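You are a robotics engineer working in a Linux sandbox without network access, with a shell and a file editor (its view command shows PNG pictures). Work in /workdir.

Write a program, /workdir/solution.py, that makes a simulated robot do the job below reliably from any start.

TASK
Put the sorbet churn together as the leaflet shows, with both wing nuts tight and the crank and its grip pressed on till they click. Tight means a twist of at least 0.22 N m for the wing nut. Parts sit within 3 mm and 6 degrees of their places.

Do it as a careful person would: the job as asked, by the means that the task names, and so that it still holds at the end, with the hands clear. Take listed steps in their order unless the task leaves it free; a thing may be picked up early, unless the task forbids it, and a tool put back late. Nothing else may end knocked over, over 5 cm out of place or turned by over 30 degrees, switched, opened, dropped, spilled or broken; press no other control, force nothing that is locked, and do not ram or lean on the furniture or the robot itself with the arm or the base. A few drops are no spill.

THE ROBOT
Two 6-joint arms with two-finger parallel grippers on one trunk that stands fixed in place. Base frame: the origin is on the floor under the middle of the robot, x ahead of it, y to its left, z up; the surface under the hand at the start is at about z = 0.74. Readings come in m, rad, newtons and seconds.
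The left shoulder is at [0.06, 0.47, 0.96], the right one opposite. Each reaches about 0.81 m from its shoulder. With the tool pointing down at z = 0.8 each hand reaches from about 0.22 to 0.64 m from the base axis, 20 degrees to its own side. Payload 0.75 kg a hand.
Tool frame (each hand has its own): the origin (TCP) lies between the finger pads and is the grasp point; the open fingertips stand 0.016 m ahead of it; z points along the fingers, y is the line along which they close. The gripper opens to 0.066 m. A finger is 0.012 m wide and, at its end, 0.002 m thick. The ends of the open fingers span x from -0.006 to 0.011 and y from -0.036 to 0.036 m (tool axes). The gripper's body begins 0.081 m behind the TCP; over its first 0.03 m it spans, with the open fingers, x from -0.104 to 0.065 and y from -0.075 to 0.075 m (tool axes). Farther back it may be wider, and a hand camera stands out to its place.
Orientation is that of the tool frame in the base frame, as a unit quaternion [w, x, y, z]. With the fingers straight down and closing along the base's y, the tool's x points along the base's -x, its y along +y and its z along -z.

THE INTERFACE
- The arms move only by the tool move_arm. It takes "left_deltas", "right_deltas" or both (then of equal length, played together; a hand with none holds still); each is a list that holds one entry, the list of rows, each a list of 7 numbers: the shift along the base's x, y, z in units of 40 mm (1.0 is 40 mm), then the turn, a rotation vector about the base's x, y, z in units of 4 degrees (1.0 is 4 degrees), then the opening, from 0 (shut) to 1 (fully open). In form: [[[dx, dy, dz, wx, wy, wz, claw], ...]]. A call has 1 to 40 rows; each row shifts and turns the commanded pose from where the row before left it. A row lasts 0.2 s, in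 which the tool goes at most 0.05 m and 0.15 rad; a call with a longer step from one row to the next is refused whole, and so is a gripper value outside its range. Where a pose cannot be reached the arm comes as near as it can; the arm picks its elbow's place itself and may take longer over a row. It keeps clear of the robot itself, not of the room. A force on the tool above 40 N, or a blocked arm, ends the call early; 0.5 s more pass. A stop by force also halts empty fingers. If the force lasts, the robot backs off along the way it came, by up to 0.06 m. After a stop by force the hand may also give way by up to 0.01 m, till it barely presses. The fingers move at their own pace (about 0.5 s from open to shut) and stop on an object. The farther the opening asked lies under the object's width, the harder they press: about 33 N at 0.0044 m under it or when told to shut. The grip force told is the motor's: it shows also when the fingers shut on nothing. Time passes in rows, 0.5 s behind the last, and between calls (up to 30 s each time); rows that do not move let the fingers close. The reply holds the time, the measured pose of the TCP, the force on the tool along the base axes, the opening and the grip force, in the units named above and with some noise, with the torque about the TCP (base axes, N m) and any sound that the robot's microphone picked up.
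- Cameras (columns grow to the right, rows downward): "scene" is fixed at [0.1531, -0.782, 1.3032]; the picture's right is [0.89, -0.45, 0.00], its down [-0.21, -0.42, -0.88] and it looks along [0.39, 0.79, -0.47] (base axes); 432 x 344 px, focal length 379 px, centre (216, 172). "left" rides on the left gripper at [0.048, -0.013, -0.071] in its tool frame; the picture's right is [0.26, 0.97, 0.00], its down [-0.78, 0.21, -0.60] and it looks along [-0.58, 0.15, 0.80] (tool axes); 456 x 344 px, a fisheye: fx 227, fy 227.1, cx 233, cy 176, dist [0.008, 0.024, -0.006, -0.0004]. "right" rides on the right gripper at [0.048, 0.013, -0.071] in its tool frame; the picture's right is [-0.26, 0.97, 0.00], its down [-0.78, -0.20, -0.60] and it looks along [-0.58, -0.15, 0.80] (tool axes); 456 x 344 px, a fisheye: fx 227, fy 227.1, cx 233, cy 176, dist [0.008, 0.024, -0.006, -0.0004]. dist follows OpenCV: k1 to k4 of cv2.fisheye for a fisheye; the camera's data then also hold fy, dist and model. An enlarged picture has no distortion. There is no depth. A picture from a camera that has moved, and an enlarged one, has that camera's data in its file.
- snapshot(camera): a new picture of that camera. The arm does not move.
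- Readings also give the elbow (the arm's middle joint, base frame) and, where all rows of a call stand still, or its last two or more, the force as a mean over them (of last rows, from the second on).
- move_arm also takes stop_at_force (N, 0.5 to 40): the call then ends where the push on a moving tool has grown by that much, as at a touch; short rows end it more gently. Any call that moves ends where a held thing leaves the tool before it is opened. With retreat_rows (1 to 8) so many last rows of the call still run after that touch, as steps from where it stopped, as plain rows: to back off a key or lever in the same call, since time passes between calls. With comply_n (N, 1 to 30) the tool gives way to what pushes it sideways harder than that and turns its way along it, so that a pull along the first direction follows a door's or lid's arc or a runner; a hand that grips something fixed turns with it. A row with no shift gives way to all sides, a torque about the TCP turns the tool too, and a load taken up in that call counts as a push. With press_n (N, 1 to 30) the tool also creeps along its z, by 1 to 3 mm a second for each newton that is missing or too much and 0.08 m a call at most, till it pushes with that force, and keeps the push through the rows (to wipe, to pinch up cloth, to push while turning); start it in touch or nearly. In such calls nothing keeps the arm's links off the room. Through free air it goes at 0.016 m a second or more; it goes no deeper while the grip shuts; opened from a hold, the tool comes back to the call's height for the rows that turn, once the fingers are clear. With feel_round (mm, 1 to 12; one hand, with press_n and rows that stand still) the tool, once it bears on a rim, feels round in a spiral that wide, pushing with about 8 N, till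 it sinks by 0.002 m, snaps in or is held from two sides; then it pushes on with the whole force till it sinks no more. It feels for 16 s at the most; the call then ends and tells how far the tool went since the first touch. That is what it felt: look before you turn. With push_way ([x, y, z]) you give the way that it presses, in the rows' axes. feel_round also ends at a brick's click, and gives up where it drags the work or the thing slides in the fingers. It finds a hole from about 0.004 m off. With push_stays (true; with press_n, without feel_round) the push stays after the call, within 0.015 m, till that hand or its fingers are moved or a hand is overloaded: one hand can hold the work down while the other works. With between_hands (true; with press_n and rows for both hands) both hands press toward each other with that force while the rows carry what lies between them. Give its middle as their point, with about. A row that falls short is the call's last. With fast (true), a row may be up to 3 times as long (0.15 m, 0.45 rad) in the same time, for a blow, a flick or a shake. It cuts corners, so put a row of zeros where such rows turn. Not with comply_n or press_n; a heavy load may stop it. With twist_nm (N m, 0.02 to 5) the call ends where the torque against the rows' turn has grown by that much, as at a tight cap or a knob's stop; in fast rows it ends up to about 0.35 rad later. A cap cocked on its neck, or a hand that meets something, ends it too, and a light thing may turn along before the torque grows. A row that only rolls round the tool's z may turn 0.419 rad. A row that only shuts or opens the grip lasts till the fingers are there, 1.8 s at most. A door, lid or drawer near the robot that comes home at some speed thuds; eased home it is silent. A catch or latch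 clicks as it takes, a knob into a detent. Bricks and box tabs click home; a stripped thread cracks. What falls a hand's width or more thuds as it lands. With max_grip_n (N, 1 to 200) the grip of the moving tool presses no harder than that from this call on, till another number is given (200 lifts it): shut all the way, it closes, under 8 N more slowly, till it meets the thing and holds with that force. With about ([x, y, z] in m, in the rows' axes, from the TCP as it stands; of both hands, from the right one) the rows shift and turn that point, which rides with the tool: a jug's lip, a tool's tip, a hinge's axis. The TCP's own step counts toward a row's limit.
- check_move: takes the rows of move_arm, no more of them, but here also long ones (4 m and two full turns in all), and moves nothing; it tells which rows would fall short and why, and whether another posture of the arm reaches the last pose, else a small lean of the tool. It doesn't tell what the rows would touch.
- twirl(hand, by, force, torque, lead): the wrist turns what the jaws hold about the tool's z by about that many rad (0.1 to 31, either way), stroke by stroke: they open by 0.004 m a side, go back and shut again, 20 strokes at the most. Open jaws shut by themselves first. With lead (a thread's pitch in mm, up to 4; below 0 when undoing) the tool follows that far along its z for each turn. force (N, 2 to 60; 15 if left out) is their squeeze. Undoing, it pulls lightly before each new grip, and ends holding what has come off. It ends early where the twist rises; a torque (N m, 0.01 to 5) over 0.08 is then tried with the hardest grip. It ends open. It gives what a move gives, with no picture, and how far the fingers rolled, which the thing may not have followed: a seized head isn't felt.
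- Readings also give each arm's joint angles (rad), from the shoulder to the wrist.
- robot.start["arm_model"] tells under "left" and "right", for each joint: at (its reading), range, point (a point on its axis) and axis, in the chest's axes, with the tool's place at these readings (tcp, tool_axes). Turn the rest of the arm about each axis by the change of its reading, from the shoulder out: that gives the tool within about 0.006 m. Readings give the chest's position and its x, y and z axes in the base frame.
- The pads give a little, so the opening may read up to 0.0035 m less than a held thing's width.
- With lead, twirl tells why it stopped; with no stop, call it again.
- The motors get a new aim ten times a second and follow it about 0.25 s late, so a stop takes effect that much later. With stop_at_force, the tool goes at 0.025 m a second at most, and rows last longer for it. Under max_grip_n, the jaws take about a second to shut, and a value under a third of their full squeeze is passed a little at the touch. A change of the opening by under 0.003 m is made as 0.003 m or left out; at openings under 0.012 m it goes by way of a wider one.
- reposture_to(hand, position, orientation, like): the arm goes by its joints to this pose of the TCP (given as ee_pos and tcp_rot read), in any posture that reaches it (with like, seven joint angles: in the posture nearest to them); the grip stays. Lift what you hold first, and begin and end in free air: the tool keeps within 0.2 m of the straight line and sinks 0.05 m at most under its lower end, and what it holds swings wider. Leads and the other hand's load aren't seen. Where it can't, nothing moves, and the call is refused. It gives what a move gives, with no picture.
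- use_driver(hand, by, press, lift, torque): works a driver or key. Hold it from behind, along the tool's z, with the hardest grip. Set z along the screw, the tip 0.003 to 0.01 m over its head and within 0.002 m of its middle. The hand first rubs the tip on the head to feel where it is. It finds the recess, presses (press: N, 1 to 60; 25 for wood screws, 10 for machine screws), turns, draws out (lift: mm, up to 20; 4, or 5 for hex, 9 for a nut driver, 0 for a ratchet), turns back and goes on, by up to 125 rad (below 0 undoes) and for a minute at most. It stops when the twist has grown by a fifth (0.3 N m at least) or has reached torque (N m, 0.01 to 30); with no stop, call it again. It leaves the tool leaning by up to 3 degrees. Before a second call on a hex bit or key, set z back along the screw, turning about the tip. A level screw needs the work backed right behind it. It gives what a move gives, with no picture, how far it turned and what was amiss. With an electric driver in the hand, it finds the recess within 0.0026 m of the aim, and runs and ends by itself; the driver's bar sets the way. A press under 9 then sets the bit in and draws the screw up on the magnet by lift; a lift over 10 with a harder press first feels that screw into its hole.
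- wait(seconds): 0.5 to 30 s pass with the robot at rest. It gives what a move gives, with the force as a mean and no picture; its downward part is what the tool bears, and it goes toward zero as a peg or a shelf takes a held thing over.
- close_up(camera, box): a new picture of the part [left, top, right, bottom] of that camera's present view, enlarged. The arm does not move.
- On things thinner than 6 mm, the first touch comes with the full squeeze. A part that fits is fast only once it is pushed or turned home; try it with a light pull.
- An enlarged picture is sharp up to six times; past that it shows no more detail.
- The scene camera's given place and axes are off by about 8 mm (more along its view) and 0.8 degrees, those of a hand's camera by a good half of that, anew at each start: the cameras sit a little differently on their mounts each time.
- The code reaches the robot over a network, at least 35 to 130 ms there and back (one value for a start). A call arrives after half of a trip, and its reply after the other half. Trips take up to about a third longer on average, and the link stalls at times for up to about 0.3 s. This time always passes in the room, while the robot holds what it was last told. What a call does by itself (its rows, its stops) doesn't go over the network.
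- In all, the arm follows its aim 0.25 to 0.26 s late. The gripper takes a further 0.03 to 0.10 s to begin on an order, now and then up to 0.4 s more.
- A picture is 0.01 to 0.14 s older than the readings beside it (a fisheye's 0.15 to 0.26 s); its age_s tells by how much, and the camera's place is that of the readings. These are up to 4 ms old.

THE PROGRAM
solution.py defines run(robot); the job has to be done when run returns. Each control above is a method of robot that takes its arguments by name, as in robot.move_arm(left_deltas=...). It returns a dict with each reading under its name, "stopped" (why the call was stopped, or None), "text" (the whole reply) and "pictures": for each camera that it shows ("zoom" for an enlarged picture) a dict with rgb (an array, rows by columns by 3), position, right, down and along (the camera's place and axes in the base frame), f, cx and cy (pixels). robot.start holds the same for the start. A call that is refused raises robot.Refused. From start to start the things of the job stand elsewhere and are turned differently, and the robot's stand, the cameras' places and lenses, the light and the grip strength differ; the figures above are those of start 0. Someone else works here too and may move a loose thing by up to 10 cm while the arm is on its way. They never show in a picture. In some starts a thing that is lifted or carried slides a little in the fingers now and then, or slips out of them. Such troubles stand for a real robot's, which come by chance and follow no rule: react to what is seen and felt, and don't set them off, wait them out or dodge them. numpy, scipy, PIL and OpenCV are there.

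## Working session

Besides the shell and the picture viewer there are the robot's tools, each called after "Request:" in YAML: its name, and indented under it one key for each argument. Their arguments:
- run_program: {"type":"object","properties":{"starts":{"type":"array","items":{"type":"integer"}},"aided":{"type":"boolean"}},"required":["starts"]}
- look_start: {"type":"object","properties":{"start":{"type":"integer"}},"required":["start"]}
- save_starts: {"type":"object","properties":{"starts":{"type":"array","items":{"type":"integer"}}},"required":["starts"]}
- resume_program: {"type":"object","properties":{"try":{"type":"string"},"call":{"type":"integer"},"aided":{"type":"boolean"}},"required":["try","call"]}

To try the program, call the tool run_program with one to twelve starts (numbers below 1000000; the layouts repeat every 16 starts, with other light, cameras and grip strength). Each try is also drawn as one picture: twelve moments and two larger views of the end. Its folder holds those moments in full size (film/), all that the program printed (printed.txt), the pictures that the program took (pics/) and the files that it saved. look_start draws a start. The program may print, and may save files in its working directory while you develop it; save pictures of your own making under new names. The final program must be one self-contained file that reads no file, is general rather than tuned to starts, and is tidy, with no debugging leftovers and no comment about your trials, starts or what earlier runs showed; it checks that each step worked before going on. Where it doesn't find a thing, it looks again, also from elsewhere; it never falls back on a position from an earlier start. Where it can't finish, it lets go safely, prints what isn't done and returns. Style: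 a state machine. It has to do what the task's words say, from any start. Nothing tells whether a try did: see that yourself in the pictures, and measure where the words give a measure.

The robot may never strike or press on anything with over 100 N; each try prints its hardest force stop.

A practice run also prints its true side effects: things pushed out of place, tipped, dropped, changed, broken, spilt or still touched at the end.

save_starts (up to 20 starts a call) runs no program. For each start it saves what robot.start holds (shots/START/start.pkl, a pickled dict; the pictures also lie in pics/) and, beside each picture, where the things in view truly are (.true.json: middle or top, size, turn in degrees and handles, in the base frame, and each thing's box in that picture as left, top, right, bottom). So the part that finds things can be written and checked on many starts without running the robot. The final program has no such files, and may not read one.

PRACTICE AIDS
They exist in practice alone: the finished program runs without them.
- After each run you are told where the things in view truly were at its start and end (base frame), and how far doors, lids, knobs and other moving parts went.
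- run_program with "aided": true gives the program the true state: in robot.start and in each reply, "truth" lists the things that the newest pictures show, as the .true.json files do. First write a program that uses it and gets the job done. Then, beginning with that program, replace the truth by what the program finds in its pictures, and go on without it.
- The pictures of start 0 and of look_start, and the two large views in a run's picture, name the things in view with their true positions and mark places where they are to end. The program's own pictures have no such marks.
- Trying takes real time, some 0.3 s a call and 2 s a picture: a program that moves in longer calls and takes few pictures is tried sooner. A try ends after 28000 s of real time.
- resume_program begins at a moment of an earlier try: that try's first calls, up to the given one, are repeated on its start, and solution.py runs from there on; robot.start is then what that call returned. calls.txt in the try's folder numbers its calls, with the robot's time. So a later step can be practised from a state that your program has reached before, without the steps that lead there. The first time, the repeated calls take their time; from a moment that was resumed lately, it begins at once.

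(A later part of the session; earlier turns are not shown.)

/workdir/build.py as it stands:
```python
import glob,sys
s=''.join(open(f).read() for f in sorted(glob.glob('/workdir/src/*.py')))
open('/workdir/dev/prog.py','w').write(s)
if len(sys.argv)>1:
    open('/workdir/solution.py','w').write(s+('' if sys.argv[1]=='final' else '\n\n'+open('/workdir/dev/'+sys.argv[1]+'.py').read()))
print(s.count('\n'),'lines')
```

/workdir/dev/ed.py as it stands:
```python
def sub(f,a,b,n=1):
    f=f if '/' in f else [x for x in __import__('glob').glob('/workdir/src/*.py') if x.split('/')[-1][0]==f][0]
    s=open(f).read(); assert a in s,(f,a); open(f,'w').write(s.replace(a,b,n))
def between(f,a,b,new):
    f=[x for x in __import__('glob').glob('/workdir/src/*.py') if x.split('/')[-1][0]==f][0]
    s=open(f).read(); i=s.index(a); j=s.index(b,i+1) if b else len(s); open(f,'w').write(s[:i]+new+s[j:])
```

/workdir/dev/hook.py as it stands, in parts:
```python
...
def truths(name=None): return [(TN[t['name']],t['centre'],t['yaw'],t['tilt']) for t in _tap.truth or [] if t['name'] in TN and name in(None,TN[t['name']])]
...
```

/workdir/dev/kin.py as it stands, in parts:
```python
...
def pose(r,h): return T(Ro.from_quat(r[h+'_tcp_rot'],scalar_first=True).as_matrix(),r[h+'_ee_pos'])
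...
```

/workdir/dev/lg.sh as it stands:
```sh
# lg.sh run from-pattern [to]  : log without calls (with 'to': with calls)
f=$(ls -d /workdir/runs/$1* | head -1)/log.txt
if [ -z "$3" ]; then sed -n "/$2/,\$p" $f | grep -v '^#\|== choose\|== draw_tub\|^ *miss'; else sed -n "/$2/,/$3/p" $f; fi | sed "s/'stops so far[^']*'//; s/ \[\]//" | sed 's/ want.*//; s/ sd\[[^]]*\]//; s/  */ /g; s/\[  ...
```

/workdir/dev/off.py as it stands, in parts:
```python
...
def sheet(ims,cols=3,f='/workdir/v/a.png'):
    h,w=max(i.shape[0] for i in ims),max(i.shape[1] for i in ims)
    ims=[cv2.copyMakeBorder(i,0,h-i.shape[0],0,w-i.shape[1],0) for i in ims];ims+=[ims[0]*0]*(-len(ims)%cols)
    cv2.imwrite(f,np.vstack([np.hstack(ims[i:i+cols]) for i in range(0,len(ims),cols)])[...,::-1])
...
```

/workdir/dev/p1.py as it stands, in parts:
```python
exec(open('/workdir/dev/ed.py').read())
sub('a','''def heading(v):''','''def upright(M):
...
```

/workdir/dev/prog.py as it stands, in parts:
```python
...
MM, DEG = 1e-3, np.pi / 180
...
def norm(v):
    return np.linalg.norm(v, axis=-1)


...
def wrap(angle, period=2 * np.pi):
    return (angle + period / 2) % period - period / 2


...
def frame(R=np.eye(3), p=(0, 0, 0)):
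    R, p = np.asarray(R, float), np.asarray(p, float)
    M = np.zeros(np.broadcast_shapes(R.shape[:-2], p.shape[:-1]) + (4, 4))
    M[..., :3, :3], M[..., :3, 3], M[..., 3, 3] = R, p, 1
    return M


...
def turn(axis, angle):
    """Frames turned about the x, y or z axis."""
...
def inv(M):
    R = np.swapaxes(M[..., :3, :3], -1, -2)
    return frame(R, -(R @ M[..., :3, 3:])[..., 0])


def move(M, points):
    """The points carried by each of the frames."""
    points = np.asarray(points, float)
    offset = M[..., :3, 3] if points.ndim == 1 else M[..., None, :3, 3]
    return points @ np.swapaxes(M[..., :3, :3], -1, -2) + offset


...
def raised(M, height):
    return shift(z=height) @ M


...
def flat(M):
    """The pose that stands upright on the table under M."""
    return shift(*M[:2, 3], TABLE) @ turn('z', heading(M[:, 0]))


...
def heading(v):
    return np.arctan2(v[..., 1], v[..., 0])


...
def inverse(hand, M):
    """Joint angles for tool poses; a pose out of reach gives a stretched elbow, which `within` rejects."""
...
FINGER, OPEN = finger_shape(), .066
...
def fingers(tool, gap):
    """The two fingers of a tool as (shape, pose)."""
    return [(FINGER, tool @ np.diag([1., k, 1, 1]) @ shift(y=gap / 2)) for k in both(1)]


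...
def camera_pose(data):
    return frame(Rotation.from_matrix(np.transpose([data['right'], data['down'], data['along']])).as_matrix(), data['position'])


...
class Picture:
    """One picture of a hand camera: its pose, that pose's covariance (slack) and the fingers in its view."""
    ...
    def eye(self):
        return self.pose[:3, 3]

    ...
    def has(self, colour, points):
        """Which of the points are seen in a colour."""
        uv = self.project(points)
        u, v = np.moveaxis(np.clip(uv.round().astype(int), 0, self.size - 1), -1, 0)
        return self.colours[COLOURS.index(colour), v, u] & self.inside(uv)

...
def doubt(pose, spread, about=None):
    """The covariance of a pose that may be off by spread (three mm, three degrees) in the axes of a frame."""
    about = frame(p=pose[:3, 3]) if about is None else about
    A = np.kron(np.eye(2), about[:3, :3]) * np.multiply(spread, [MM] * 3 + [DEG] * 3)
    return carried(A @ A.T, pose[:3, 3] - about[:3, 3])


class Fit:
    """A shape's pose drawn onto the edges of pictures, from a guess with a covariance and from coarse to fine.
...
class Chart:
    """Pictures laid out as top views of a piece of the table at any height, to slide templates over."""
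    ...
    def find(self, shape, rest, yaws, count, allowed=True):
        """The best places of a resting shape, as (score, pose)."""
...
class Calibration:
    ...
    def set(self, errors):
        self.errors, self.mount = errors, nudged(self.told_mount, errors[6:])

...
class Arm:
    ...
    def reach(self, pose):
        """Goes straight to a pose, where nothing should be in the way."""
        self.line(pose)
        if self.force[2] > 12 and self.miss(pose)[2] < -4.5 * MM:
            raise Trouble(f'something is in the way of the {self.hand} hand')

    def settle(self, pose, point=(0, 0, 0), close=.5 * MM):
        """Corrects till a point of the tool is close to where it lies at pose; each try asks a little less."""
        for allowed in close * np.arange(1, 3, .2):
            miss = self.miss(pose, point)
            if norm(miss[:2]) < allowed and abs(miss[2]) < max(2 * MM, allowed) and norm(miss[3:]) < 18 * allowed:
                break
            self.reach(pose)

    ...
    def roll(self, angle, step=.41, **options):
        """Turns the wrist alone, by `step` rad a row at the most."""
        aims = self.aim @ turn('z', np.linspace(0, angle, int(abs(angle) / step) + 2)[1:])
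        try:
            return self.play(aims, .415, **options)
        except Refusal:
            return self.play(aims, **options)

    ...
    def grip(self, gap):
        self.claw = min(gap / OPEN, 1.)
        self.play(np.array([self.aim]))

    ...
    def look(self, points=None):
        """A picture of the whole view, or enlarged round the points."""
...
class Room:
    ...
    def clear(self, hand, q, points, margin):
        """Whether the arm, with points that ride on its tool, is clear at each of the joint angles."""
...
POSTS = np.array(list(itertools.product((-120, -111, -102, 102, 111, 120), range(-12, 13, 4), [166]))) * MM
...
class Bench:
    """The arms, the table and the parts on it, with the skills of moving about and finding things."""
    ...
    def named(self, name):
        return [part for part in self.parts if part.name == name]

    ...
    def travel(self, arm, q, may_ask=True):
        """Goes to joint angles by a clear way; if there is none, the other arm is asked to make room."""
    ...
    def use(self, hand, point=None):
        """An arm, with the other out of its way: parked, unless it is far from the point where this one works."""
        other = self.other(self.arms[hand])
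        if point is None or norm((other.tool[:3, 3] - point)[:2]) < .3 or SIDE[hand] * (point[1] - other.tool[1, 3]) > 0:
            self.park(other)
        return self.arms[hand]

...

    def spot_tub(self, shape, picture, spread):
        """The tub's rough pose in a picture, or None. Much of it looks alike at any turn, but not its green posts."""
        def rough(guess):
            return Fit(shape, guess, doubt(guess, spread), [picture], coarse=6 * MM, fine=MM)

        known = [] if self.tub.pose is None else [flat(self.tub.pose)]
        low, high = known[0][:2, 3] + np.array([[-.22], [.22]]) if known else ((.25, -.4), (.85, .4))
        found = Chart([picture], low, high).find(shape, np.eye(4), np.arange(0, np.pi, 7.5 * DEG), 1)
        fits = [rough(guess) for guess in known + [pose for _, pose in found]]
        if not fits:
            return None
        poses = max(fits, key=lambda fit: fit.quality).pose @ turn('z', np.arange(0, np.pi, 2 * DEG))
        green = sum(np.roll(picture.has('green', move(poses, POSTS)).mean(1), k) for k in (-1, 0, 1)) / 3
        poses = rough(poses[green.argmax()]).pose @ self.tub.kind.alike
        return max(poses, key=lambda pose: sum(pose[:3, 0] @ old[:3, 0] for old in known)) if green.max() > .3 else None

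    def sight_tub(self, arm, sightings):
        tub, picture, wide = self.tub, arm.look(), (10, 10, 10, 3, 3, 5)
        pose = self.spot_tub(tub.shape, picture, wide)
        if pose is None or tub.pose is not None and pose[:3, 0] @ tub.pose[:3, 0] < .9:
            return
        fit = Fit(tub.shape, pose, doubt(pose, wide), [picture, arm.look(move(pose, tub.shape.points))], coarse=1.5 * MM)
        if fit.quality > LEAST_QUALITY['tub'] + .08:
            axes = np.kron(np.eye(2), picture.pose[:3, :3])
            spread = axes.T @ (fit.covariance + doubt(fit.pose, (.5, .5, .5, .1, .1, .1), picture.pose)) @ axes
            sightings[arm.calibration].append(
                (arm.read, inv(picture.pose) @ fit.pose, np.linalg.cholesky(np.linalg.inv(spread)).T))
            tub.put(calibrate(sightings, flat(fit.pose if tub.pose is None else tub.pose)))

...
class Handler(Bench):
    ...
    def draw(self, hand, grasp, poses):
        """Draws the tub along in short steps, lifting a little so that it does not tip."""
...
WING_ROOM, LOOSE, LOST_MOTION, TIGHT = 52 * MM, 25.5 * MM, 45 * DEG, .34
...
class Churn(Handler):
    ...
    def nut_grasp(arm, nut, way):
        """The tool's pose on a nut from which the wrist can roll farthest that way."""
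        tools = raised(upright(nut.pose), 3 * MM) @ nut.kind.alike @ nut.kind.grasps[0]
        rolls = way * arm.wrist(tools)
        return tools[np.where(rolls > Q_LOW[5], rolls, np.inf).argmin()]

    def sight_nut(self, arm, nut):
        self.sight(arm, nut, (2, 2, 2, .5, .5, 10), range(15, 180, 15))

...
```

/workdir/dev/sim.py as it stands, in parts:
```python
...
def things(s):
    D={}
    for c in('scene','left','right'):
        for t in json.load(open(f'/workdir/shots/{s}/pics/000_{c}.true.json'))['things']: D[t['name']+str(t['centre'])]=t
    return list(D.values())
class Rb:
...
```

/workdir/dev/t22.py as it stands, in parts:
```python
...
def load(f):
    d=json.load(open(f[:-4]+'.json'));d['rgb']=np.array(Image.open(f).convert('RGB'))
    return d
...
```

```bash
cd /workdir && cat > dev/t58.py <<'EOF'
exec(open('/workdir/dev/sim.py').read().split("def play")[0])
import glob
from PIL import Image
for n in map(int,sys.argv[1:]):
    b=Bench(Rb(n));t=[t for t in things(n) if t['name']=='churn tub'][0];out=[]
    for f in sorted(glob.glob(f'/workdir/runs/040_start{n}/pics/*_right.json'))[1:8]:
        d=json.load(open(f));d['rgb']=np.array(Image.open(f[:-4]+'png').convert('RGB'))
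        p=Picture(d,b.arms['right'].gain);p.pose=camera_pose(d);p.fingers=fingers(p.pose@inv(b.arms['right'].calibration.mount),OPEN)
        P=b.spot_tub(b.tub.shape,p,(10,10,10,3,3,5))
        if P is None: out.append('None');continue
        fit=Fit(b.tub.shape,P,doubt(P,(10,10,10,3,3,5)),[p],coarse=1.5*MM)
        out.append(f"{norm(fit.pose[:2,3]-t['centre'][:2])/MM:.0f}mm/{wrap(heading(fit.pose[:,0])-t['yaw']*DEG,np.pi)/DEG:.0f}d q{fit.quality:.2f}")
    print(n,t['yaw'],out,flush=True)
EOF
(python3 dev/t58.py 3 0 1 2 4 > v/s1.txt 2>&1 & python3 dev/t58.py 5 6 7 10 13 > v/s2.txt 2>&1; wait); cat v/s1.txt v/s2.txt
```

```text
3 -86.0 ['27mm/-1d q0.50', '14mm/-2d q0.50', '8mm/-3d q0.52', '20mm/-1d q0.50', '15mm/-2d q0.54', '20mm/-1d q0.51', '10mm/-3d q0.50']
0 -90.0 ['12mm/50d q0.30', '13mm/3d q0.51', '12mm/2d q0.54', '8mm/4d q0.49', '1mm/4d q0.49', '5mm/-10d q0.39', '11mm/-12d q0.37']
1 -97.0 ['33mm/2d q0.46', '15mm/1d q0.50', '20mm/2d q0.52', '20mm/-2d q0.53', '20mm/1d q0.53', '35mm/3d q0.53', '41mm/1d q0.44']
2 -89.0 ['15mm/4d q0.50', '4mm/4d q0.59', '4mm/2d q0.51', '8mm/4d q0.52', '8mm/2d q0.53', '6mm/3d q0.53', '2mm/4d q0.55']
4 -83.0 ['48mm/2d q0.53', '75mm/-1d q0.36', '82mm/3d q0.33', '50mm/2d q0.33', '31mm/2d q0.51', '33mm/-4d q0.51', '57mm/5d q0.28']
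5 -70.0 ['17mm/1d q0.49', '13mm/-1d q0.50', '12mm/1d q0.52', '2mm/-0d q0.50', '8mm/1d q0.50', '12mm/0d q0.51', '16mm/-2d q0.50']
6 -103.0 ['11mm/5d q0.50', '12mm/4d q0.56', '10mm/3d q0.50', '12mm/5d q0.49', '11mm/2d q0.51', '6mm/5d q0.51', '7mm/5d q0.55']
7 -6.0 ['25mm/-4d q0.47', '6mm/-5d q0.49', '9mm/-5d q0.49', '20mm/-4d q0.48', '18mm/-5d q0.48', '22mm/-3d q0.58', '44mm/-6d q0.35']
10 -173.0 ['15mm/-4d q0.47', '22mm/-4d q0.59', '2mm/-6d q0.53', '4mm/-5d q0.51', '15mm/-4d q0.50', '17mm/-4d q0.48', '21mm/-3d q0.48']
13 -84.0 ['16mm/-0d q0.48', '4mm/0d q0.46', '1mm/1d q0.50', '2mm/0d q0.48', '4mm/0d q0.52', '10mm/-0d q0.51', '11mm/0d q0.50']
```

```bash
cd /workdir && cat > dev/t59.py <<'EOF'
exec(open('/workdir/dev/sim.py').read().split("def play")[0])
import glob
from PIL import Image
ims=[]
for n,ks in ((0,(1,6,7)),(4,(2,3,7))):
    b=Bench(Rb(n))
    for k in ks:
        f=sorted(glob.glob(f'/workdir/runs/040_start{n}/pics/*_right.json'))[k]
        d=json.load(open(f));d['rgb']=np.array(Image.open(f[:-4]+'png').convert('RGB'))
        p=Picture(d,b.arms['right'].gain);p.pose=camera_pose(d);p.fingers=fingers(p.pose@inv(b.arms['right'].calibration.mount),OPEN)
        P=b.spot_tub(b.tub.shape,p,(10,10,10,3,3,5))
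        im=draw(p,[(b.tub.shape,P)]);im[p.colours[1]]=(0,255,0)
        ims.append(im)
sheet(ims)
EOF
python3 dev/t59.py
```

```text
(no output)
```

View /workdir/v/a.png

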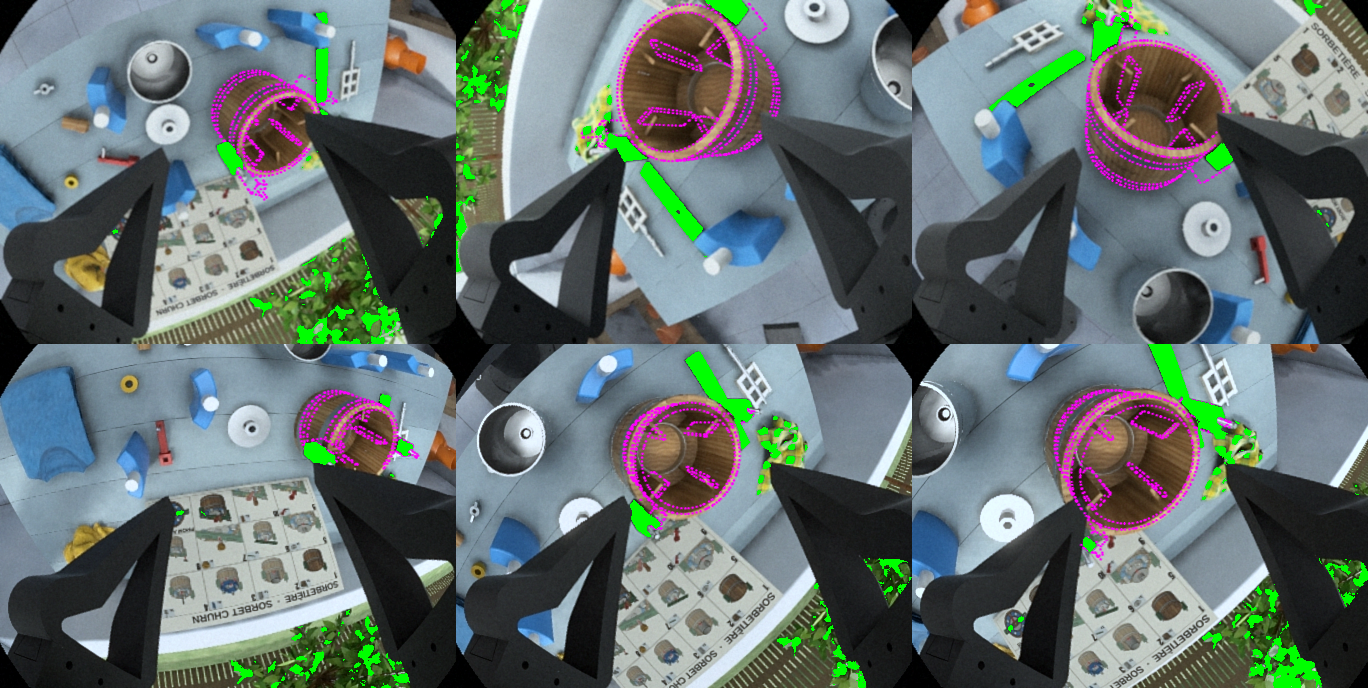

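```bash
cd /workdir && python3 - <<'EOF'
exec(open('/workdir/dev/ed.py').read())
between('f','    def spot_tub(','    def sight_tub(','''    def spot_tub(self, shape, picture, spread):
        """The tub's rough pose in a picture, or None. Much of it looks alike at any turn, but not its green posts."""
        def best(guesses):
            fits = [Fit(shape, guess, doubt(guess, spread), [picture], coarse=6 * MM, fine=MM) for guess in guesses]
            return max(fits, key=lambda fit: fit.quality + .15 * green(fit.pose)).pose

        def green(poses):
            return picture.has('green', move(poses, POSTS)).mean(-1)

        known = [] if self.tub.pose is None else [flat(self.tub.pose)]
        low, high = known[0][:2, 3] + np.array([[-.22], [.22]]) if known else ((.25, -.4), (.85, .4))
        found = Chart([picture], low, high).find(shape, np.eye(4), np.arange(0, np.pi, 7.5 * DEG), 1)
        guesses = known + [frame(p=k * (picture.eye - pose[:3, 3])) @ pose for _, pose in found for k in (0, -.1, .1)]
        if not guesses:
            return None
        poses = best(guesses) @ turn('z', np.arange(0, np.pi, 9 * DEG))
        pose = best(poses[np.argsort(-green(poses))[:5]])
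        poses = best(pose @ turn('z', np.array((0, -9, 9)) * DEG)) @ self.tub.kind.alike
        return max(poses, key=lambda pose: sum(pose[:3, 0] @ old[:3, 0] for old in known)) if green(poses[0]) > .3 else None

''')
EOF
python3 build.py; time (python3 dev/t58.py 3 0 1 2 4 > v/s1.txt 2>&1 & python3 dev/t58.py 5 6 7 10 13 > v/s2.txt 2>&1; wait); cat v/s1.txt v/s2.txt
```

```text
2301 lines
3 -86.0 ['27mm/-1d q0.50', '14mm/-2d q0.51', '7mm/-3d q0.52', '20mm/-1d q0.51', '15mm/-2d q0.55', '20mm/-1d q0.52', '10mm/-3d q0.49']
0 -90.0 ['13mm/4d q0.46', '6mm/4d q0.52', '12mm/2d q0.51', '9mm/3d q0.49', '1mm/4d q0.50', 'None', '10mm/3d q0.50']
1 -97.0 ['33mm/2d q0.46', '16mm/1d q0.51', '20mm/2d q0.51', '20mm/-2d q0.54', '20mm/1d q0.54', '35mm/3d q0.52', '27mm/2d q0.52']
2 -89.0 ['15mm/4d q0.52', '4mm/4d q0.60', '4mm/2d q0.51', '8mm/4d q0.51', '8mm/2d q0.52', '6mm/3d q0.53', '2mm/4d q0.55']
4 -83.0 ['48mm/2d q0.52', '58mm/2d q0.38', '45mm/1d q0.50', '49mm/2d q0.37', '31mm/2d q0.51', '33mm/-4d q0.52', '38mm/1d q0.48']
5 -70.0 ['16mm/1d q0.49', '13mm/-1d q0.50', '14mm/1d q0.54', '2mm/-0d q0.49', '8mm/1d q0.51', '12mm/0d q0.51', '16mm/-2d q0.49']
6 -103.0 ['11mm/5d q0.49', '12mm/4d q0.56', '10mm/3d q0.50', '13mm/5d q0.50', '11mm/2d q0.51', '6mm/5d q0.51', '7mm/5d q0.54']
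7 -6.0 ['25mm/-4d q0.48', '6mm/-5d q0.49', '9mm/-5d q0.50', '20mm/-4d q0.48', '18mm/-5d q0.48', '21mm/-3d q0.57', '22mm/-5d q0.47']
10 -173.0 ['16mm/-4d q0.49', '22mm/-4d q0.59', '2mm/-6d q0.53', '5mm/-5d q0.50', '15mm/-4d q0.50', '17mm/-4d q0.48', '21mm/-3d q0.48']
13 -84.0 ['16mm/-0d q0.48', '4mm/0d q0.46', '1mm/1d q0.50', '2mm/0d q0.48', '4mm/0d q0.52', '10mm/-0d q0.51', '11mm/0d q0.51']
real	0m35.819s
user	1m2.331s
sys	0m1.324s
```

```bash
cd /workdir && cat > dev/cfg.py <<'EOF'
def stop(job): return sum(job.mishaps.values())>14
def prep(job):
    if not hasattr(job,'turns'):
        job.turns=0;job.freed=set();job.churn.surveyed=True;job.mishaps.clear()
        for p in job.churn.parts: p.fast=p in job.fast
def after(job,robot):
    b=job.churn
    if any(a.load for a in b.arms.values()) or robot.start['clock']==0: return
    a=b.use('right');nut=[n for n in b.named('nut') if n.fitted][0]
    a.claw=WING_ROOM/OPEN;t=b.nut_grasp(a,nut,1);b.travel(a,inverse('right',raised(t,.04)));a.reach(raised(t,.015));b.sight_nut(a,nut)
    a.settle(b.nut_grasp(a,nut,1));a.grip(0)
    for k in range(20):
        a.roll(.06 if k<12 else .1)
        if k%2: a.look();L([t for t in truths('nut')],truths('tub'))
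    a.grip(WING_ROOM);b.sight_nut(a,nut);L(truths('nut'))
EOF
echo "040_start0 836" > resume.txt; python3 build.py e2; ls runs/040_start0/ck/836.pkl; sed -n 836,838p runs/040_start0/calls.txt | cut -c1-200
```

```text
2301 lines
runs/040_start0/ck/836.pkl
836 962.5 s move_arm
837 964.0 s move_arm
838 967.6 s move_arm
```

Request:
resume_program:
  try: "040_start0"
  call: 836
  aided: true

```text
start 0: the program ran to its end; ended at 1597 s after 497 calls; force stops 1, the hardest at 40 N; side effects: none; picture: runs/041_start0/film.png
truly, at the start (base frame, m): churn tub middle [0.607, 0.059, 0.839], turned -90.0 degrees; churn can middle [0.417, -0.118, 0.804], turned -3.0 degrees; cold pack middle [0.686, -0.181, 0.814], turned 107.0 degrees; cold pack middle [0.411, 0.018, 0.814], turned -108.0 degrees; cold pack middle [0.439, -0.211, 0.814], turned 5.0 degrees; cold pack middle [0.42, 0.164, 0.814], turned -138.0 degrees; dasher middle [0.588, 0.401, 0.747], turned -90.0 degrees; can lid middle [0.563, -0.135, 0.755], turned -84.0 degrees; churn bridge middle [0.532, 0.281, 0.749], turned -178.0 degrees; brass bush middle [0.583, -0.392, 0.751], turned -132.0 degrees; wing nut middle [0.672, -0.357, 0.751], turned -75.0 degrees; wing nut middle [0.379, -0.322, 0.751], turned 75.0 degrees; crank middle [0.584, -0.261, 0.751], turned -126.0 degrees; crank grip middle [0.472, -0.304, 0.754], turned -129.0 degrees
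truly, at the end (base frame, m): churn tub middle [0.417, -0.093, 0.839], turned -42.0 degrees; churn can middle [0.417, -0.093, 0.822], turned 45.0 degrees; cold pack middle [0.478, -0.09, 0.832], turned 94.0 degrees; cold pack middle [0.354, -0.096, 0.832], turned -87.0 degrees; cold pack middle [0.42, -0.154, 0.832], turned 4.0 degrees; cold pack middle [0.413, -0.031, 0.832], turned -177.0 degrees; dasher middle [0.417, -0.093, 0.861], turned -43.0 degrees; can lid middle [0.417, -0.093, 0.893], turned 66.0 degrees; churn bridge middle [0.418, -0.093, 0.921], turned 138.0 degrees; brass bush middle [0.417, -0.093, 0.925], turned -22.0 degrees; wing nut middle [0.5, -0.168, 0.935], turned -117.0 degrees; wing nut middle [0.334, -0.018, 0.935], turned 81.0 degrees; crank middle [0.393, -0.119, 0.962], turned -43.0 degrees; crank grip middle [0.367, -0.146, 0.981], turned -54.0 degrees
The churn is put together.
```

```bash
cd /workdir; W=175 sh dev/lg.sh 041_start0 '== screw' '== choose' | head -150
```

```text
== screw #836
#837 t964 r {'press_n': 3 'push_way': [0 0 -1]} n5 d[0 0 0] p[335.5 -15.7 945.5] F[3.7 5.1 9.6] T-0.06 q-1.40 gap18.9
#838 t968 r {'twist_nm': 0.15 'press_n': 3 'push_way': [0 0 -1]} n11 d[0 0 0] p[337.2 -17.1 944.1] F[-0.6 -2.6 3.4] T0.04 q1.74 gap18.9
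#839 t969 r n1 d[0 0 0] p[337.4 -16.3 944.1] F[2.9 3.8 3.3] T0.0 q1.74 gap51.9
#840 t970 wait r {'seconds': 0.5} n1 d[0 0 0] p[337.4 -16.3 944] F[2.4 4.7 2.4] T-0.02 q1.74 gap51.9
 fit1 #841 nut q0.49 n233 d[0.7 -4.6 -0.6 0 0.5 0.4] at[339.3 -20.7 928.8] y-42.7
#842 t971 r n2 d[2.4 -1.3 7.1] p[338.8 -18 951.6] F[-9.4 -15.2 -4.3] T-0.03 q1.75 gap51.9 miss[0.8 -0.7 -1.8 -0.4 0.5 0.1]
#843 t973 r n8 d[0 0 0] p[339.7 -18.4 952.1] F[-9.6 -14.6 -3.9] T0.01 q-1.45 gap51.9
#844 t974 r n1 d[-1.7 0 15.3] p[338.6 -17.5 954.6] F[12.1 19.8 3.5] T-0.05 q-1.47 gap51.9 miss[1 -1.1 -4.8 -0.4 0.1 -0.6]
#845 t975 r n1 d[2.1 -2 -15.6] p[339.9 -18.5 950.3] F[-0.7 -0.4 0.7] T-0.04 q-1.46 gap51.9 miss[-0.3 -0.2 -0.5 -0.2 0.4 -0.2]
#846 t976 r n1 d[0 0 0] p[339.9 -18.5 950.2] F[1.0 0.9 0.7] T-0.01 q-1.46 gap25.8
#847 t979 r {'twist_nm': 0.12} n15 d[0 0 0] p[336.8 -18.3 947.2] F[4.8 7.4 3.1] T0.07 q2.86 gap25.5
#848 t980 r n1 d[0 0 0] p[337.4 -18.8 947.1] F[1.7 1.6 -0.5] T0.01 q2.86 gap52.5
#849 t981 wait r {'seconds': 0.5} n1 d[0 0 0] p[337.4 -18.8 947.1] F[0.8 1.0 0.6] T0.0 q2.86 gap52.5
 fit2 #850 nut q0.42 n238 d[-1.8 0.5 -0.4 -0.1 0.2 2.4] at[337.5 -20.2 928.4] y117.3
 fit3 #850 nut q0.44 n236 d[-2.1 0.1 -0.4 0.1 0.2 -12.2] at[337.2 -20.6 928.4] y117.8
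 fit4 #850 nut q0.45 n236 d[-2.5 -0.3 -0.5 0.2 0.1 -27] at[336.8 -21 928.3] y118.0
 fit5 #850 nut q0.23 n239 d[-1.6 0.2 1 0 0 -19.6] at[337.7 -20.5 929.8] y140.5
 fit6 #850 nut q0.10 n236 d[0.4 -1.8 1.7 0.1 0 -23.2] at[339.7 -22.6 930.6] y152.0
 fit7 #850 nut q0.20 n245 d[-2.1 -0.1 0.3 0 0 -23.4] at[337.2 -20.8 929.1] y166.9
 fit8 #850 nut q0.19 n248 d[-1.6 0.9 0.7 0 0.1 2.3] at[337.8 -19.8 929.5] y-152.4
 fit9 #850 nut q0.19 n238 d[-1.5 1 0.7 0 0.1 3.1] at[337.8 -19.8 929.6] y-136.6
 fit10 #850 nut q0.18 n248 d[-1.5 1 0.9 -0.1 0.1 2.3] at[337.8 -19.7 929.7] y-122.6
 fit11 #850 nut q0.21 n245 d[-1.3 1.4 1.4 0 0.1 4.1] at[338 -19.4 930.2] y-105.9
 fit12 #850 nut q0.25 n249 d[-1.3 1.4 1.2 -0.1 0.2 8.5] at[338 -19.4 930] y-86.5
 fit13 #850 nut q0.40 n242 d[-1.5 1.2 -0.2 -0.2 0.2 16.5] at[337.8 -19.6 928.7] y-63.6
#851 t983 r n1 d[-0.8 1.6 10.9] p[338 -18.7 949.1] F[0.5 0.8 -5.9] T0.02 q2.87 gap52.5 miss[-0.9 -0.2 0.2 0 -0.1 0.3]
#852 t985 r n10 d[0 0 0] p[339.8 -18.3 954.2] F[8.2 14.0 3.0] T-0.02 q-1.11 gap52.5
#853 t986 r n1 d[-3.5 -1 -1.5] p[337.6 -19.5 948.9] F[12.7 19.4 2.0] T-0.05 q-1.12 gap52.5 miss[-0.6 0.6 0.4 0.4 0.2 0]
#854 t987 r n1 d[0 0 0] p[337.5 -19.5 948.9] F[12.7 19.5 2.3] T-0.01 q-1.13 gap25.5
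#855 t990 r {'twist_nm': 0.12} n14 d[0 0 0] p[334.6 -17 949.2] F[10.6 17.2 0.3] T0.04 q2.85 gap25.5
#856 t992 r n1 d[0 0 0] p[334.6 -18.3 949] F[0.9 1.3 -4.1] T0.0 q2.86 gap51.6
#857 t993 wait r {'seconds': 0.5} n1 d[0 0 0] p[334.3 -18.5 949.8] F[-1.6 -2.1 -5.4] T-0.02 q2.86 gap51.6
 fit14 #858 nut q0.45 n232 d[0.4 0.2 -0.3 0 0.3 6] at[337.2 -20.8 928] y-58.6
 fit15 #858 nut q0.47 n230 d[0 -0.1 -0.4 0.2 0.2 -9.5] at[336.8 -21.1 927.9] y-59.0
 fit16 #858 nut q0.43 n231 d[-0.6 -0.5 -0.5 0.1 0 -23.8] at[336.2 -21.5 927.8] y-58.2
 fit17 #858 nut q0.21 n242 d[0.4 0.1 0 0.1 0.1 3.3] at[337.2 -20.9 928.3] y-16.0
 fit18 #858 nut q0.11 n233 d[2.3 -2 -0.9 0 0 -13.9] at[339.1 -23 927.4] y-18.2
 fit19 #858 nut q0.11 n233 d[2.3 -1.5 -0.5 0 0 -27.2] at[339.1 -22.5 927.8] y-16.5
 fit20 #858 nut q0.20 n249 d[0.6 0.4 0.1 0.1 0.1 11.4] at[337.3 -20.6 928.4] y37.0
 fit21 #858 nut q0.19 n246 d[0.5 0.4 0.2 0 0.1 9.1] at[337.3 -20.6 928.5] y49.6
 fit22 #858 nut q0.20 n241 d[0.4 0.2 0.2 0 0.1 3.6] at[337.2 -20.8 928.5] y59.0
 fit23 #858 nut q0.22 n238 d[0.6 0.5 0.7 0 0.1 7.6] at[337.4 -20.5 929] y78.0
 fit24 #858 nut q0.29 n240 d[0.6 0.5 0.4 0 0.2 13.5] at[337.4 -20.5 928.7] y98.8
 fit25 #858 nut q0.44 n236 d[0.8 0.6 -0.2 0 0.3 21.4] at[337.6 -20.4 928.1] y121.7
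#859 t994 r n1 d[4.4 -1 -18.4] p[337.5 -19.4 942.2] F[-8.2 -12.6 -1.3] T0.01 q2.86 gap51.6 miss[-0.5 0.3 6.7 0.5 -0.4 0.1]
#860 t995 r n1 d[-1.3 1.3 23.2] p[338.6 -18.7 949.4] F[1.7 3.9 -5.7] T-0.01 q2.86 gap51.6 miss[-1.6 -0.4 -0.5 -0.1 0.3 -0]
#861 t998 r n10 d[0 0 0] p[339.8 -18.6 954.9] F[9.9 14.9 1.9] T0.02 q-1.16 gap51.6
#862 t999 r n1 d[-2.5 -1.6 -10] p[335.8 -19.3 947.6] F[8.4 13.9 1.8] T-0.01 q-1.18 gap51.6 miss[1.2 0.2 1.3 0.1 -0.2 -0.5]
#863 t1000 r n1 d[0 0 0] p[335.4 -19.7 946.7] F[3.5 6.1 -0.5] T-0.03 q-1.18 gap25.5
#864 t1003 r {'twist_nm': 0.12} n14 d[0 0 0] p[335.2 -18.2 946.1] F[10.5 16.7 0.6] T0.02 q2.85 gap25.2
#865 t1004 r n1 d[0 0 0] p[335.9 -19.5 945.4] F[4.3 6.1 -3.4] T0.03 q2.86 gap52.2
#866 t1005 wait r {'seconds': 0.5} n1 d[0 0 0] p[335.9 -19.5 945.6] F[2.2 5.2 -2.4] T0.03 q2.86 gap52.2
 fit26 #867 nut q0.46 n235 d[0.1 0.1 -0.5 0.1 0.3 5.1] at[336.8 -21 927.4] y119.9
 fit27 #867 nut q0.47 n233 d[-0.4 -0.1 -0.6 0.2 0.1 -10] at[336.4 -21.2 927.3] y119.8
 fit28 #867 nut q0.47 n234 d[-0.9 -0.3 -0.6 0.1 0 -25.1] at[335.8 -21.4 927.3] y119.8
 fit29 #867 nut q0.24 n238 d[-0.8 -0.7 -1.2 0.1 0 -18.1] at[335.9 -21.9 926.7] y141.9
 fit30 #867 nut q0.12 n232 d[3.3 -0.3 2.8 0 -0.1 -15.9] at[340.1 -21.4 930.7] y159.1
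 fit31 #867 nut q0.22 n232 d[-1.2 -0.9 -1.4 0 -0.1 -28.5] at[335.5 -22 926.5] y161.4
 fit32 #867 nut q0.19 n245 d[-0.2 -0.1 -0.6 0.1 0 0.4] at[336.6 -21.3 927.3] y-154.8
 fit33 #867 nut q0.19 n246 d[0.2 0.2 0 0.1 0.1 6.8] at[336.9 -20.9 927.9] y-133.5
 fit34 #867 nut q0.20 n244 d[0.3 0.3 0.1 0.1 0.1 7.8] at[337 -20.8 928] y-117.6
 fit35 #867 nut q0.16 n242 d[0.9 1.8 1.8 0 0 14.6] at[337.7 -19.3 929.7] y-95.9
 fit36 #867 nut q0.29 n245 d[0.3 0.3 -0.2 0.1 0.2 14.3] at[337 -20.8 927.7] y-81.1
 fit37 #867 nut q0.46 n234 d[0.5 0.5 -0.4 0.1 0.3 20.7] at[337.2 -20.6 927.5] y-59.7
#868 t1006 r n1 d[0.1 1.4 1.8] p[336.1 -19.5 947] F[-2.4 -2.1 -5.1] T0.01 q2.87 gap52.2 miss[0.5 0.3 1.3 0 -0.1 0.2]
#869 t1009 r n10 d[0 0 0] p[337.1 -19 953] F[5.8 9.1 2.6] T0.02 q-1.14 gap52.2
#870 t1010 r n1 d[0 -1.2 -10] p[335.6 -20 945.9] F[4.2 7.5 4.1] T-0.02 q-1.15 gap52.2 miss[1 0.8 2.4 0.2 0.1 -0.1]
#871 t1010 r n1 d[1.2 1.1 -2.4] p[336.3 -19.9 945.1] F[-9.0 -15.2 -2.9] T-0.02 q-1.16 gap52.2 miss[0.3 0.7 3.2 0.1 -0.3 -0.2]
#872 t1011 r n1 d[-0.5 1.4 5.3] p[337.5 -18.6 949.3] F[-9.6 -14.8 -3.4] T0.03 q-1.16 gap52.2 miss[-0.9 -0.6 -1 0.2 0 -0.1]
#873 t1012 r n1 d[0 0 0] p[337.5 -18.1 949.6] F[-9.2 -14.7 -3.9] T-0.02 q-1.16 gap25.2
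#874 t1016 r {'twist_nm': 0.12} n14 d[0 0 0] p[335.7 -16.7 947.1] F[4.2 8.3 4.0] T0.07 q2.86 gap25.2
#875 t1017 r n1 d[0 0 0] p[336.2 -16.8 947] F[2.7 5.3 1.9] T0.0 q2.87 gap52.2
#876 t1018 wait r {'seconds': 0.5} n1 d[0 0 0] p[336.2 -16.8 946.9] F[3.3 4.8 2.2] T0.0 q2.87 gap52.2
 fit38 #877 nut q0.47 n231 d[0.1 0.1 -0.8 0.2 0.2 2.3] at[336.5 -21.1 926.5] y-62.9
 fit39 #877 nut q0.47 n233 d[-0.4 0 -0.9 0.2 0 -12.6] at[336 -21.3 926.5] y-62.8
 fit40 #877 nut q0.14 n233 d[-2.1 -0.6 1 -0.1 -0.1 -17.1] at[334.3 -21.8 928.3] y-52.1
 fit41 #877 nut q0.24 n237 d[-0.8 -0.2 -1 0.1 -0.1 -22.8] at[335.6 -21.5 926.4] y-42.9
 fit42 #877 nut q0.21 n213 d[-0.7 -0.6 -1.5 0.1 -0.1 -19.5] at[335.7 -21.8 925.8] y-24.6
 fit43 #877 nut q0.20 n240 d[0.3 0 -0.8 0.1 0 9.6] at[336.7 -21.2 926.5] y19.5
 fit44 #877 nut q0.20 n238 d[-0.1 -0.2 -1 0.1 0 -0.2] at[336.3 -21.4 926.3] y24.5
 fit45 #877 nut q0.19 n239 d[-0.2 -0.1 -0.8 0.1 0 -5.6] at[336.2 -21.4 926.5] y34.0
 fit46 #877 nut q0.20 n243 d[0.4 0.3 -0.3 0 0 11.1] at[336.8 -20.9 927] y65.7
 fit47 #877 nut q0.21 n239 d[0.4 0.4 -0.2 0 0 7.1] at[336.7 -20.8 927.2] y76.7
 fit48 #877 nut q0.30 n239 d[0.5 0.4 -0.4 0.1 0.1 13.5] at[336.8 -20.8 926.9] y98.1
 fit49 #877 nut q0.46 n230 d[0.5 0.3 -0.8 0.1 0.4 17.4] at[336.9 -20.9 926.5] y117.2
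#878 t1019 r n1 d[1.8 -3.2 16] p[337.6 -19.5 954.8] F[11.7 18.5 2.8] T-0.02 q2.87 gap52.2 miss[-0.9 0.5 -7.2 -0.9 0.2 0.2]
#879 t1020 r n1 d[-1.8 1.3 -18.8] p[336.9 -20.5 947.9] F[-8.2 -15.1 -3.1] T0.03 q2.87 gap52.2 miss[-0.2 1.5 -0.4 0.2 0.1 -0]
#880 t1023 r n10 d[0 0 0] p[337.4 -20 947.6] F[-1.5 -2.1 2.2] T0.0 q-1.10 gap52.2
#881 t1024 r n1 d[0 0 0] p[337.3 -19.9 947.5] F[-3.5 -6.0 0.0] T-0.01 q-1.10 gap25.2
#882 t1027 r {'twist_nm': 0.12} n14 d[0 0 0] p[334.5 -18.5 945] F[4.9 8.5 3.1] T0.05 q2.85 gap25.5
#883 t1028 r n1 d[0 0 0] p[336.1 -18.9 944.8] F[5.3 6.9 2.3] T-0.02 q2.86 gap52.5
#884 t1029 wait r {'seconds': 0.5} n1 d[0 0 0] p[336.1 -18.9 944.8] F[1.0 1.1 0.2] T0.04 q2.86 gap52.5
 fit50 #885 nut q0.48 n234 d[-0.9 -0.5 -0.4 0.3 0.2 3.3] at[335.6 -21.6 926.1] y118.9
 fit51 #885 nut q0.47 n236 d[-1.3 -0.6 -0.3 0.3 0 -11.8] at[335.1 -21.7 926.2] y118.9
 fit52 #885 nut q0.17 n238 d[-1.6 -0.3 3.6 0.1 0 -15.9] at[334.9 -21.4 930.2] y129.9
 fit53 #885 nut q0.27 n209 d[-1.9 -1.5 -1.7 0 -0.1 -20.5] at[334.5 -22.6 924.9] y140.3
 fit54 #885 nut q0.22 n217 d[-1.7 -1.3 -1.1 0.1 -0.1 -21.8] at[334.7 -22.4 925.4] y154.0
 fit55 #885 nut q0.20 n220 d[-1.9 -1 -0.9 0.1 -0.1 -24.7] at[334.6 -22.1 925.6] y166.0
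 fit56 #885 nut q0.19 n236 d[-0.8 -0.6 -0.3 0 0 7.5] at[335.7 -21.7 926.2] y-146.9
 fit57 #885 nut q0.19 n242 d[-0.7 -0.5 -0.1 0 0 8] at[335.7 -21.6 926.4] y-131.5
 fit58 #885 nut q0.20 n246 d[-0.9 -0.7 -0.3 -0.1 0 3.3] at[335.6 -21.8 926.3] y-121.3
 fit59 #885 nut q0.21 n241 d[-0.6 -0.2 0.3 0.1 0 6.8] at[335.8 -21.3 926.9] y-102.7
 fit60 #885 nut q0.29 n241 d[-0.6 -0.3 -0.1 0.1 0.1 13.1] at[335.9 -21.4 926.4] y-81.4
 fit61 #885 nut q0.46 n233 d[-0.5 -0.2 -0.3 0.2 0.3 18.5] at[336 -21.3 926.2] y-60.8
#886 t1031 r n1 d[0.4 -1.2 14.1] p[337.1 -19.8 949.1] F[8.5 14.3 -0.4] T-0.02 q2.86 gap52.5 miss[-1.3 0.3 -2 -0.1 0.3 0.2]
#887 t1034 r n10 d[0 0 0] p[337.7 -20.5 951] F[9.7 16.0 0.9] T0.01 q-1.12 gap52.5
#888 t1034 r n1 d[-2.6 1 -16.8] p[335.9 -20.3 948.8] F[0.8 1.0 4.9] T-0.04 q-1.14 gap52.5 miss[-0.1 0.8 -1.7 0.1 0.2 -0.1]
#889 t1035 r n1 d[0 0 0] p[336 -20.5 946.1] F[2.0 2.5 2.9] T-0.01 q-1.14 gap25.5
#890 t1039 r {'twist_nm': 0.12} n14 d[0 0 0] p[333.4 -18.9 942.4] F[3.1 6.7 3.6] T0.04 q2.86 gap25.5
#891 t1040 r n1 d[0 0 0] p[333.5 -18.6 941.9] F[4.8 8.7 3.4] T0.03 q2.86 gap52.2
#892 t1041 wait r {'seconds': 0.5} n1 d[0 0 0] p[333.7 -18.9 941.8] F[5.4 8.8 2.6] T0.03 q2.86 gap52.2
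 fit62 #893 nut q0.49 n226 d[-2 -1.3 -0.7 0.3 0.1 0.2] at[333.6 -22.9 925.5] y-65.0
#894 t1042 r n1 d[0.4 -2.1 18.5] p[334.4 -21.4 948.9] F[4.7 7.6 -4.8] T0.0 q2.87 gap52.2 miss[-0.6 0.6 -2.4 0.1 0 0.5]
#895 t1042 r n1 d[-0.6 1.1 -2.4] p[334.8 -20.5 949.3] F[11.4 19.7 2.0] T0.0 q2.86 gap52.2 miss[-1 -0.3 -2.8 -0.4 0.3 0.1]
#896 t1045 r n10 d[0 0 0] p[335.1 -21.3 951.4] F[-1.2 -0.9 -3.1] T0.01 q-1.06 gap52.2
#897 t1046 r n1 d[-0.9 -0.1 -18.7] p[334.6 -20.5 946.7] F[0.0 1.6 4.4] T-0.04 q-1.07 gap52.2 miss[-0.8 -0.3 -0.2 -0.1 0.2 -0.5]
#898 t1047 r n1 d[0 0 0] p[334.1 -21.2 943] F[-9.2 -13.9 -3.6] T0.0 q-1.07 gap25.2
#899 t1050 r {'twist_nm': 0.12} n14 d[0 0 0] p[331.6 -18.4 942.1] F[3.2 5.7 3.1] T0.02 q2.86 gap25.8
#900 t1051 r n1 d[0 0 0] p[333 -20.8 942.6] F[-9.8 -14.7 -3.9] T0.08 q2.87 gap51.9
#901 t1052 wait r {'seconds': 0.5} n1 d[0 0 0] p[333 -20.7 942.6] F[-8.4 -13.9 -3.2] T0.02 q2.87 gap51.9
 fit63 #902 nut q0.50 n220 d[0.2 0.4 -0.6 0.1 0.2 5.3] at[333.7 -22.4 924.9] y119.9
#903 t1053 r n1 d[1.5 0.5 16.9] p[334.8 -19.9 946.7] F[10.5 18.1 1.1] T0.06 q2.87 gap51.9 miss[-0.8 -0.5 -0.8 -0.2 0.3 0.1]
#904 t1056 r n10 d[0 0 0] p[334.9 -20 947.4] F[9.6 15.6 0.1] T0.02 q-1.15 gap51.9
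#905 t1056 r n1 d[0 0 0] p[334.7 -20.4 948.5] F[-2.0 -2.2 -5.3] T-0.02 q-1.15 gap25.8
#906 t1060 r {'twist_nm': 0.12} n14 d[0 0 0] p[333.6 -20.3 948.9] F[-2.1 -3.5 -3.9] T0.06 q2.87 gap25.8
#907 t1061 r n1 d[0 0 0] p[335.1 -20.4 949.4] F[8.8 12.9 2.1] T0.06 q2.87 gap51.9
#908 t1062 wait r {'seconds': 0.5} n1 d[0 0 0] p[335.1 -20.4 949.5] F[7.9 13.0 0.6] T0.06 q2.87 gap51.9
 fit64 #909 nut q0.52 n209 d[-0.2 -0.1 -0.7 0.1 0.3 2.9] at[333.5 -22.6 924.2] y-62.5
#910 t1063 r n1 d[-2.2 -0.5 -17.3] p[334.5 -21 945.7] F[-0.1 -0.3 3.3] T0.02 q2.87 gap51.9 miss[-0.8 0.5 -0.5 -0.1 0.1 0.2]
#911 t1065 r n10 d[0 0 0] p[333.7 -21.2 939.5] F[5.9 7.4 4.4] T0.05 q-1.11 gap51.9
#912 t1066 r n1 d[0.9 1.9 20.8] p[334 -19.8 946.8] F[2.4 3.1 -5.4] T-0.02 q-1.11 gap51.9 miss[-0.3 -0.7 -1.6 -0.2 0.1 -0.3]
#913 t1067 r n1 d[0 0 0] p[333.8 -19.5 949.2] F[1.0 3.0 -5.1] T-0.01 q-1.11 gap25.8
#914 t1070 r {'twist_nm': 0.12} n14 d[0 0 0] p[333 -19.2 950] F[5.1 8.9 -2.4] T-0.01 q2.86 gap26.1
#915 t1071 r n1 d[0 0 0] p[333.1 -19.2 950.3] F[4.1 5.5 -2.7] T0.0 q2.87 gap51.9
#916 t1072 wait r {'seconds': 0.5} n1 d[0 0 0] p[333.3 -19.2 950.8] F[2.3 3.4 -3.3] T0.03 q2.87 gap51.9
 fit65 #917 nut q0.53 n206 d[0.2 0.2 -0.6 0.1 0.3 3.6] at[333.7 -22.4 923.6] y118.3
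#918 t1073 r n1 d[0.8 -2 -19.8] p[334.8 -20.1 946.5] F[0.0 -0.9 3.4] T0.02 q2.87 gap51.9 miss[-0.9 -0.2 -1.9 -0.3 0.1 0.2]
#919 t1076 r n10 d[0 0 0] p[334.8 -21.1 942.9] F[3.3 5.0 3.5] T0.02 q-1.11 gap51.9
#920 t1077 r n1 d[0 0 0] p[334.9 -21.3 942.5] F[-2.9 -4.6 0.1] T0.0 q-1.12 gap24.9
#921 t1080 r {'twist_nm': 0.12} n14 d[0 0 0] p[332.5 -20 942] F[-5.6 -7.1 -1.4] T0.06 q2.86 gap25.2
#922 t1081 r n1 d[0 0 0] p[334.1 -21.3 942.4] F[-6.9 -10.8 -2.5] T0.02 q2.87 gap52.2
#923 t1082 wait r {'seconds': 0.5} n1 d[0 0 0] p[334.2 -21.3 942.4] F[-6.5 -9.3 -2.5] T0.03 q2.87 gap52.2
 fit66 #924 nut q0.53 n207 d[0.1 -0.1 -0.4 0 0.3 4.2] at[333.8 -22.5 923.2] y-60.6
#925 t1085 r n10 d[0 0 0] p[334.8 -20.9 943.2] F[-0.8 -2.1 2.3] T0.0 q-1.13 gap52.2
#926 t1086 r n1 d[0 0 0] p[334.8 -20.9 943.1] F[-0.2 -0.8 2.3] T0.03 q-1.14 gap25.2
#927 t1090 r {'twist_nm': 0.12} n14 d[0 0 0] p[332.5 -19.6 942.4] F[5.1 8.3 3.0] T0.03 q2.78 gap25.2 [ 'stopped in row 14 (right hand): the torque grew by the amount asked; th
#928 t1091 r n1 d[0 0 0] p[332.6 -19.5 942.4] F[5.1 8.5 2.0] T0.0 q2.78 gap52.2
#929 t1092 r n1 d[0.4 0.7 16.5] p[332.6 -19.3 951.2] F[-1.0 -2.3 -4.9] T-0.02 q2.78 gap52.2 miss[0 -0.2 1.2 0.2 0 0]
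```

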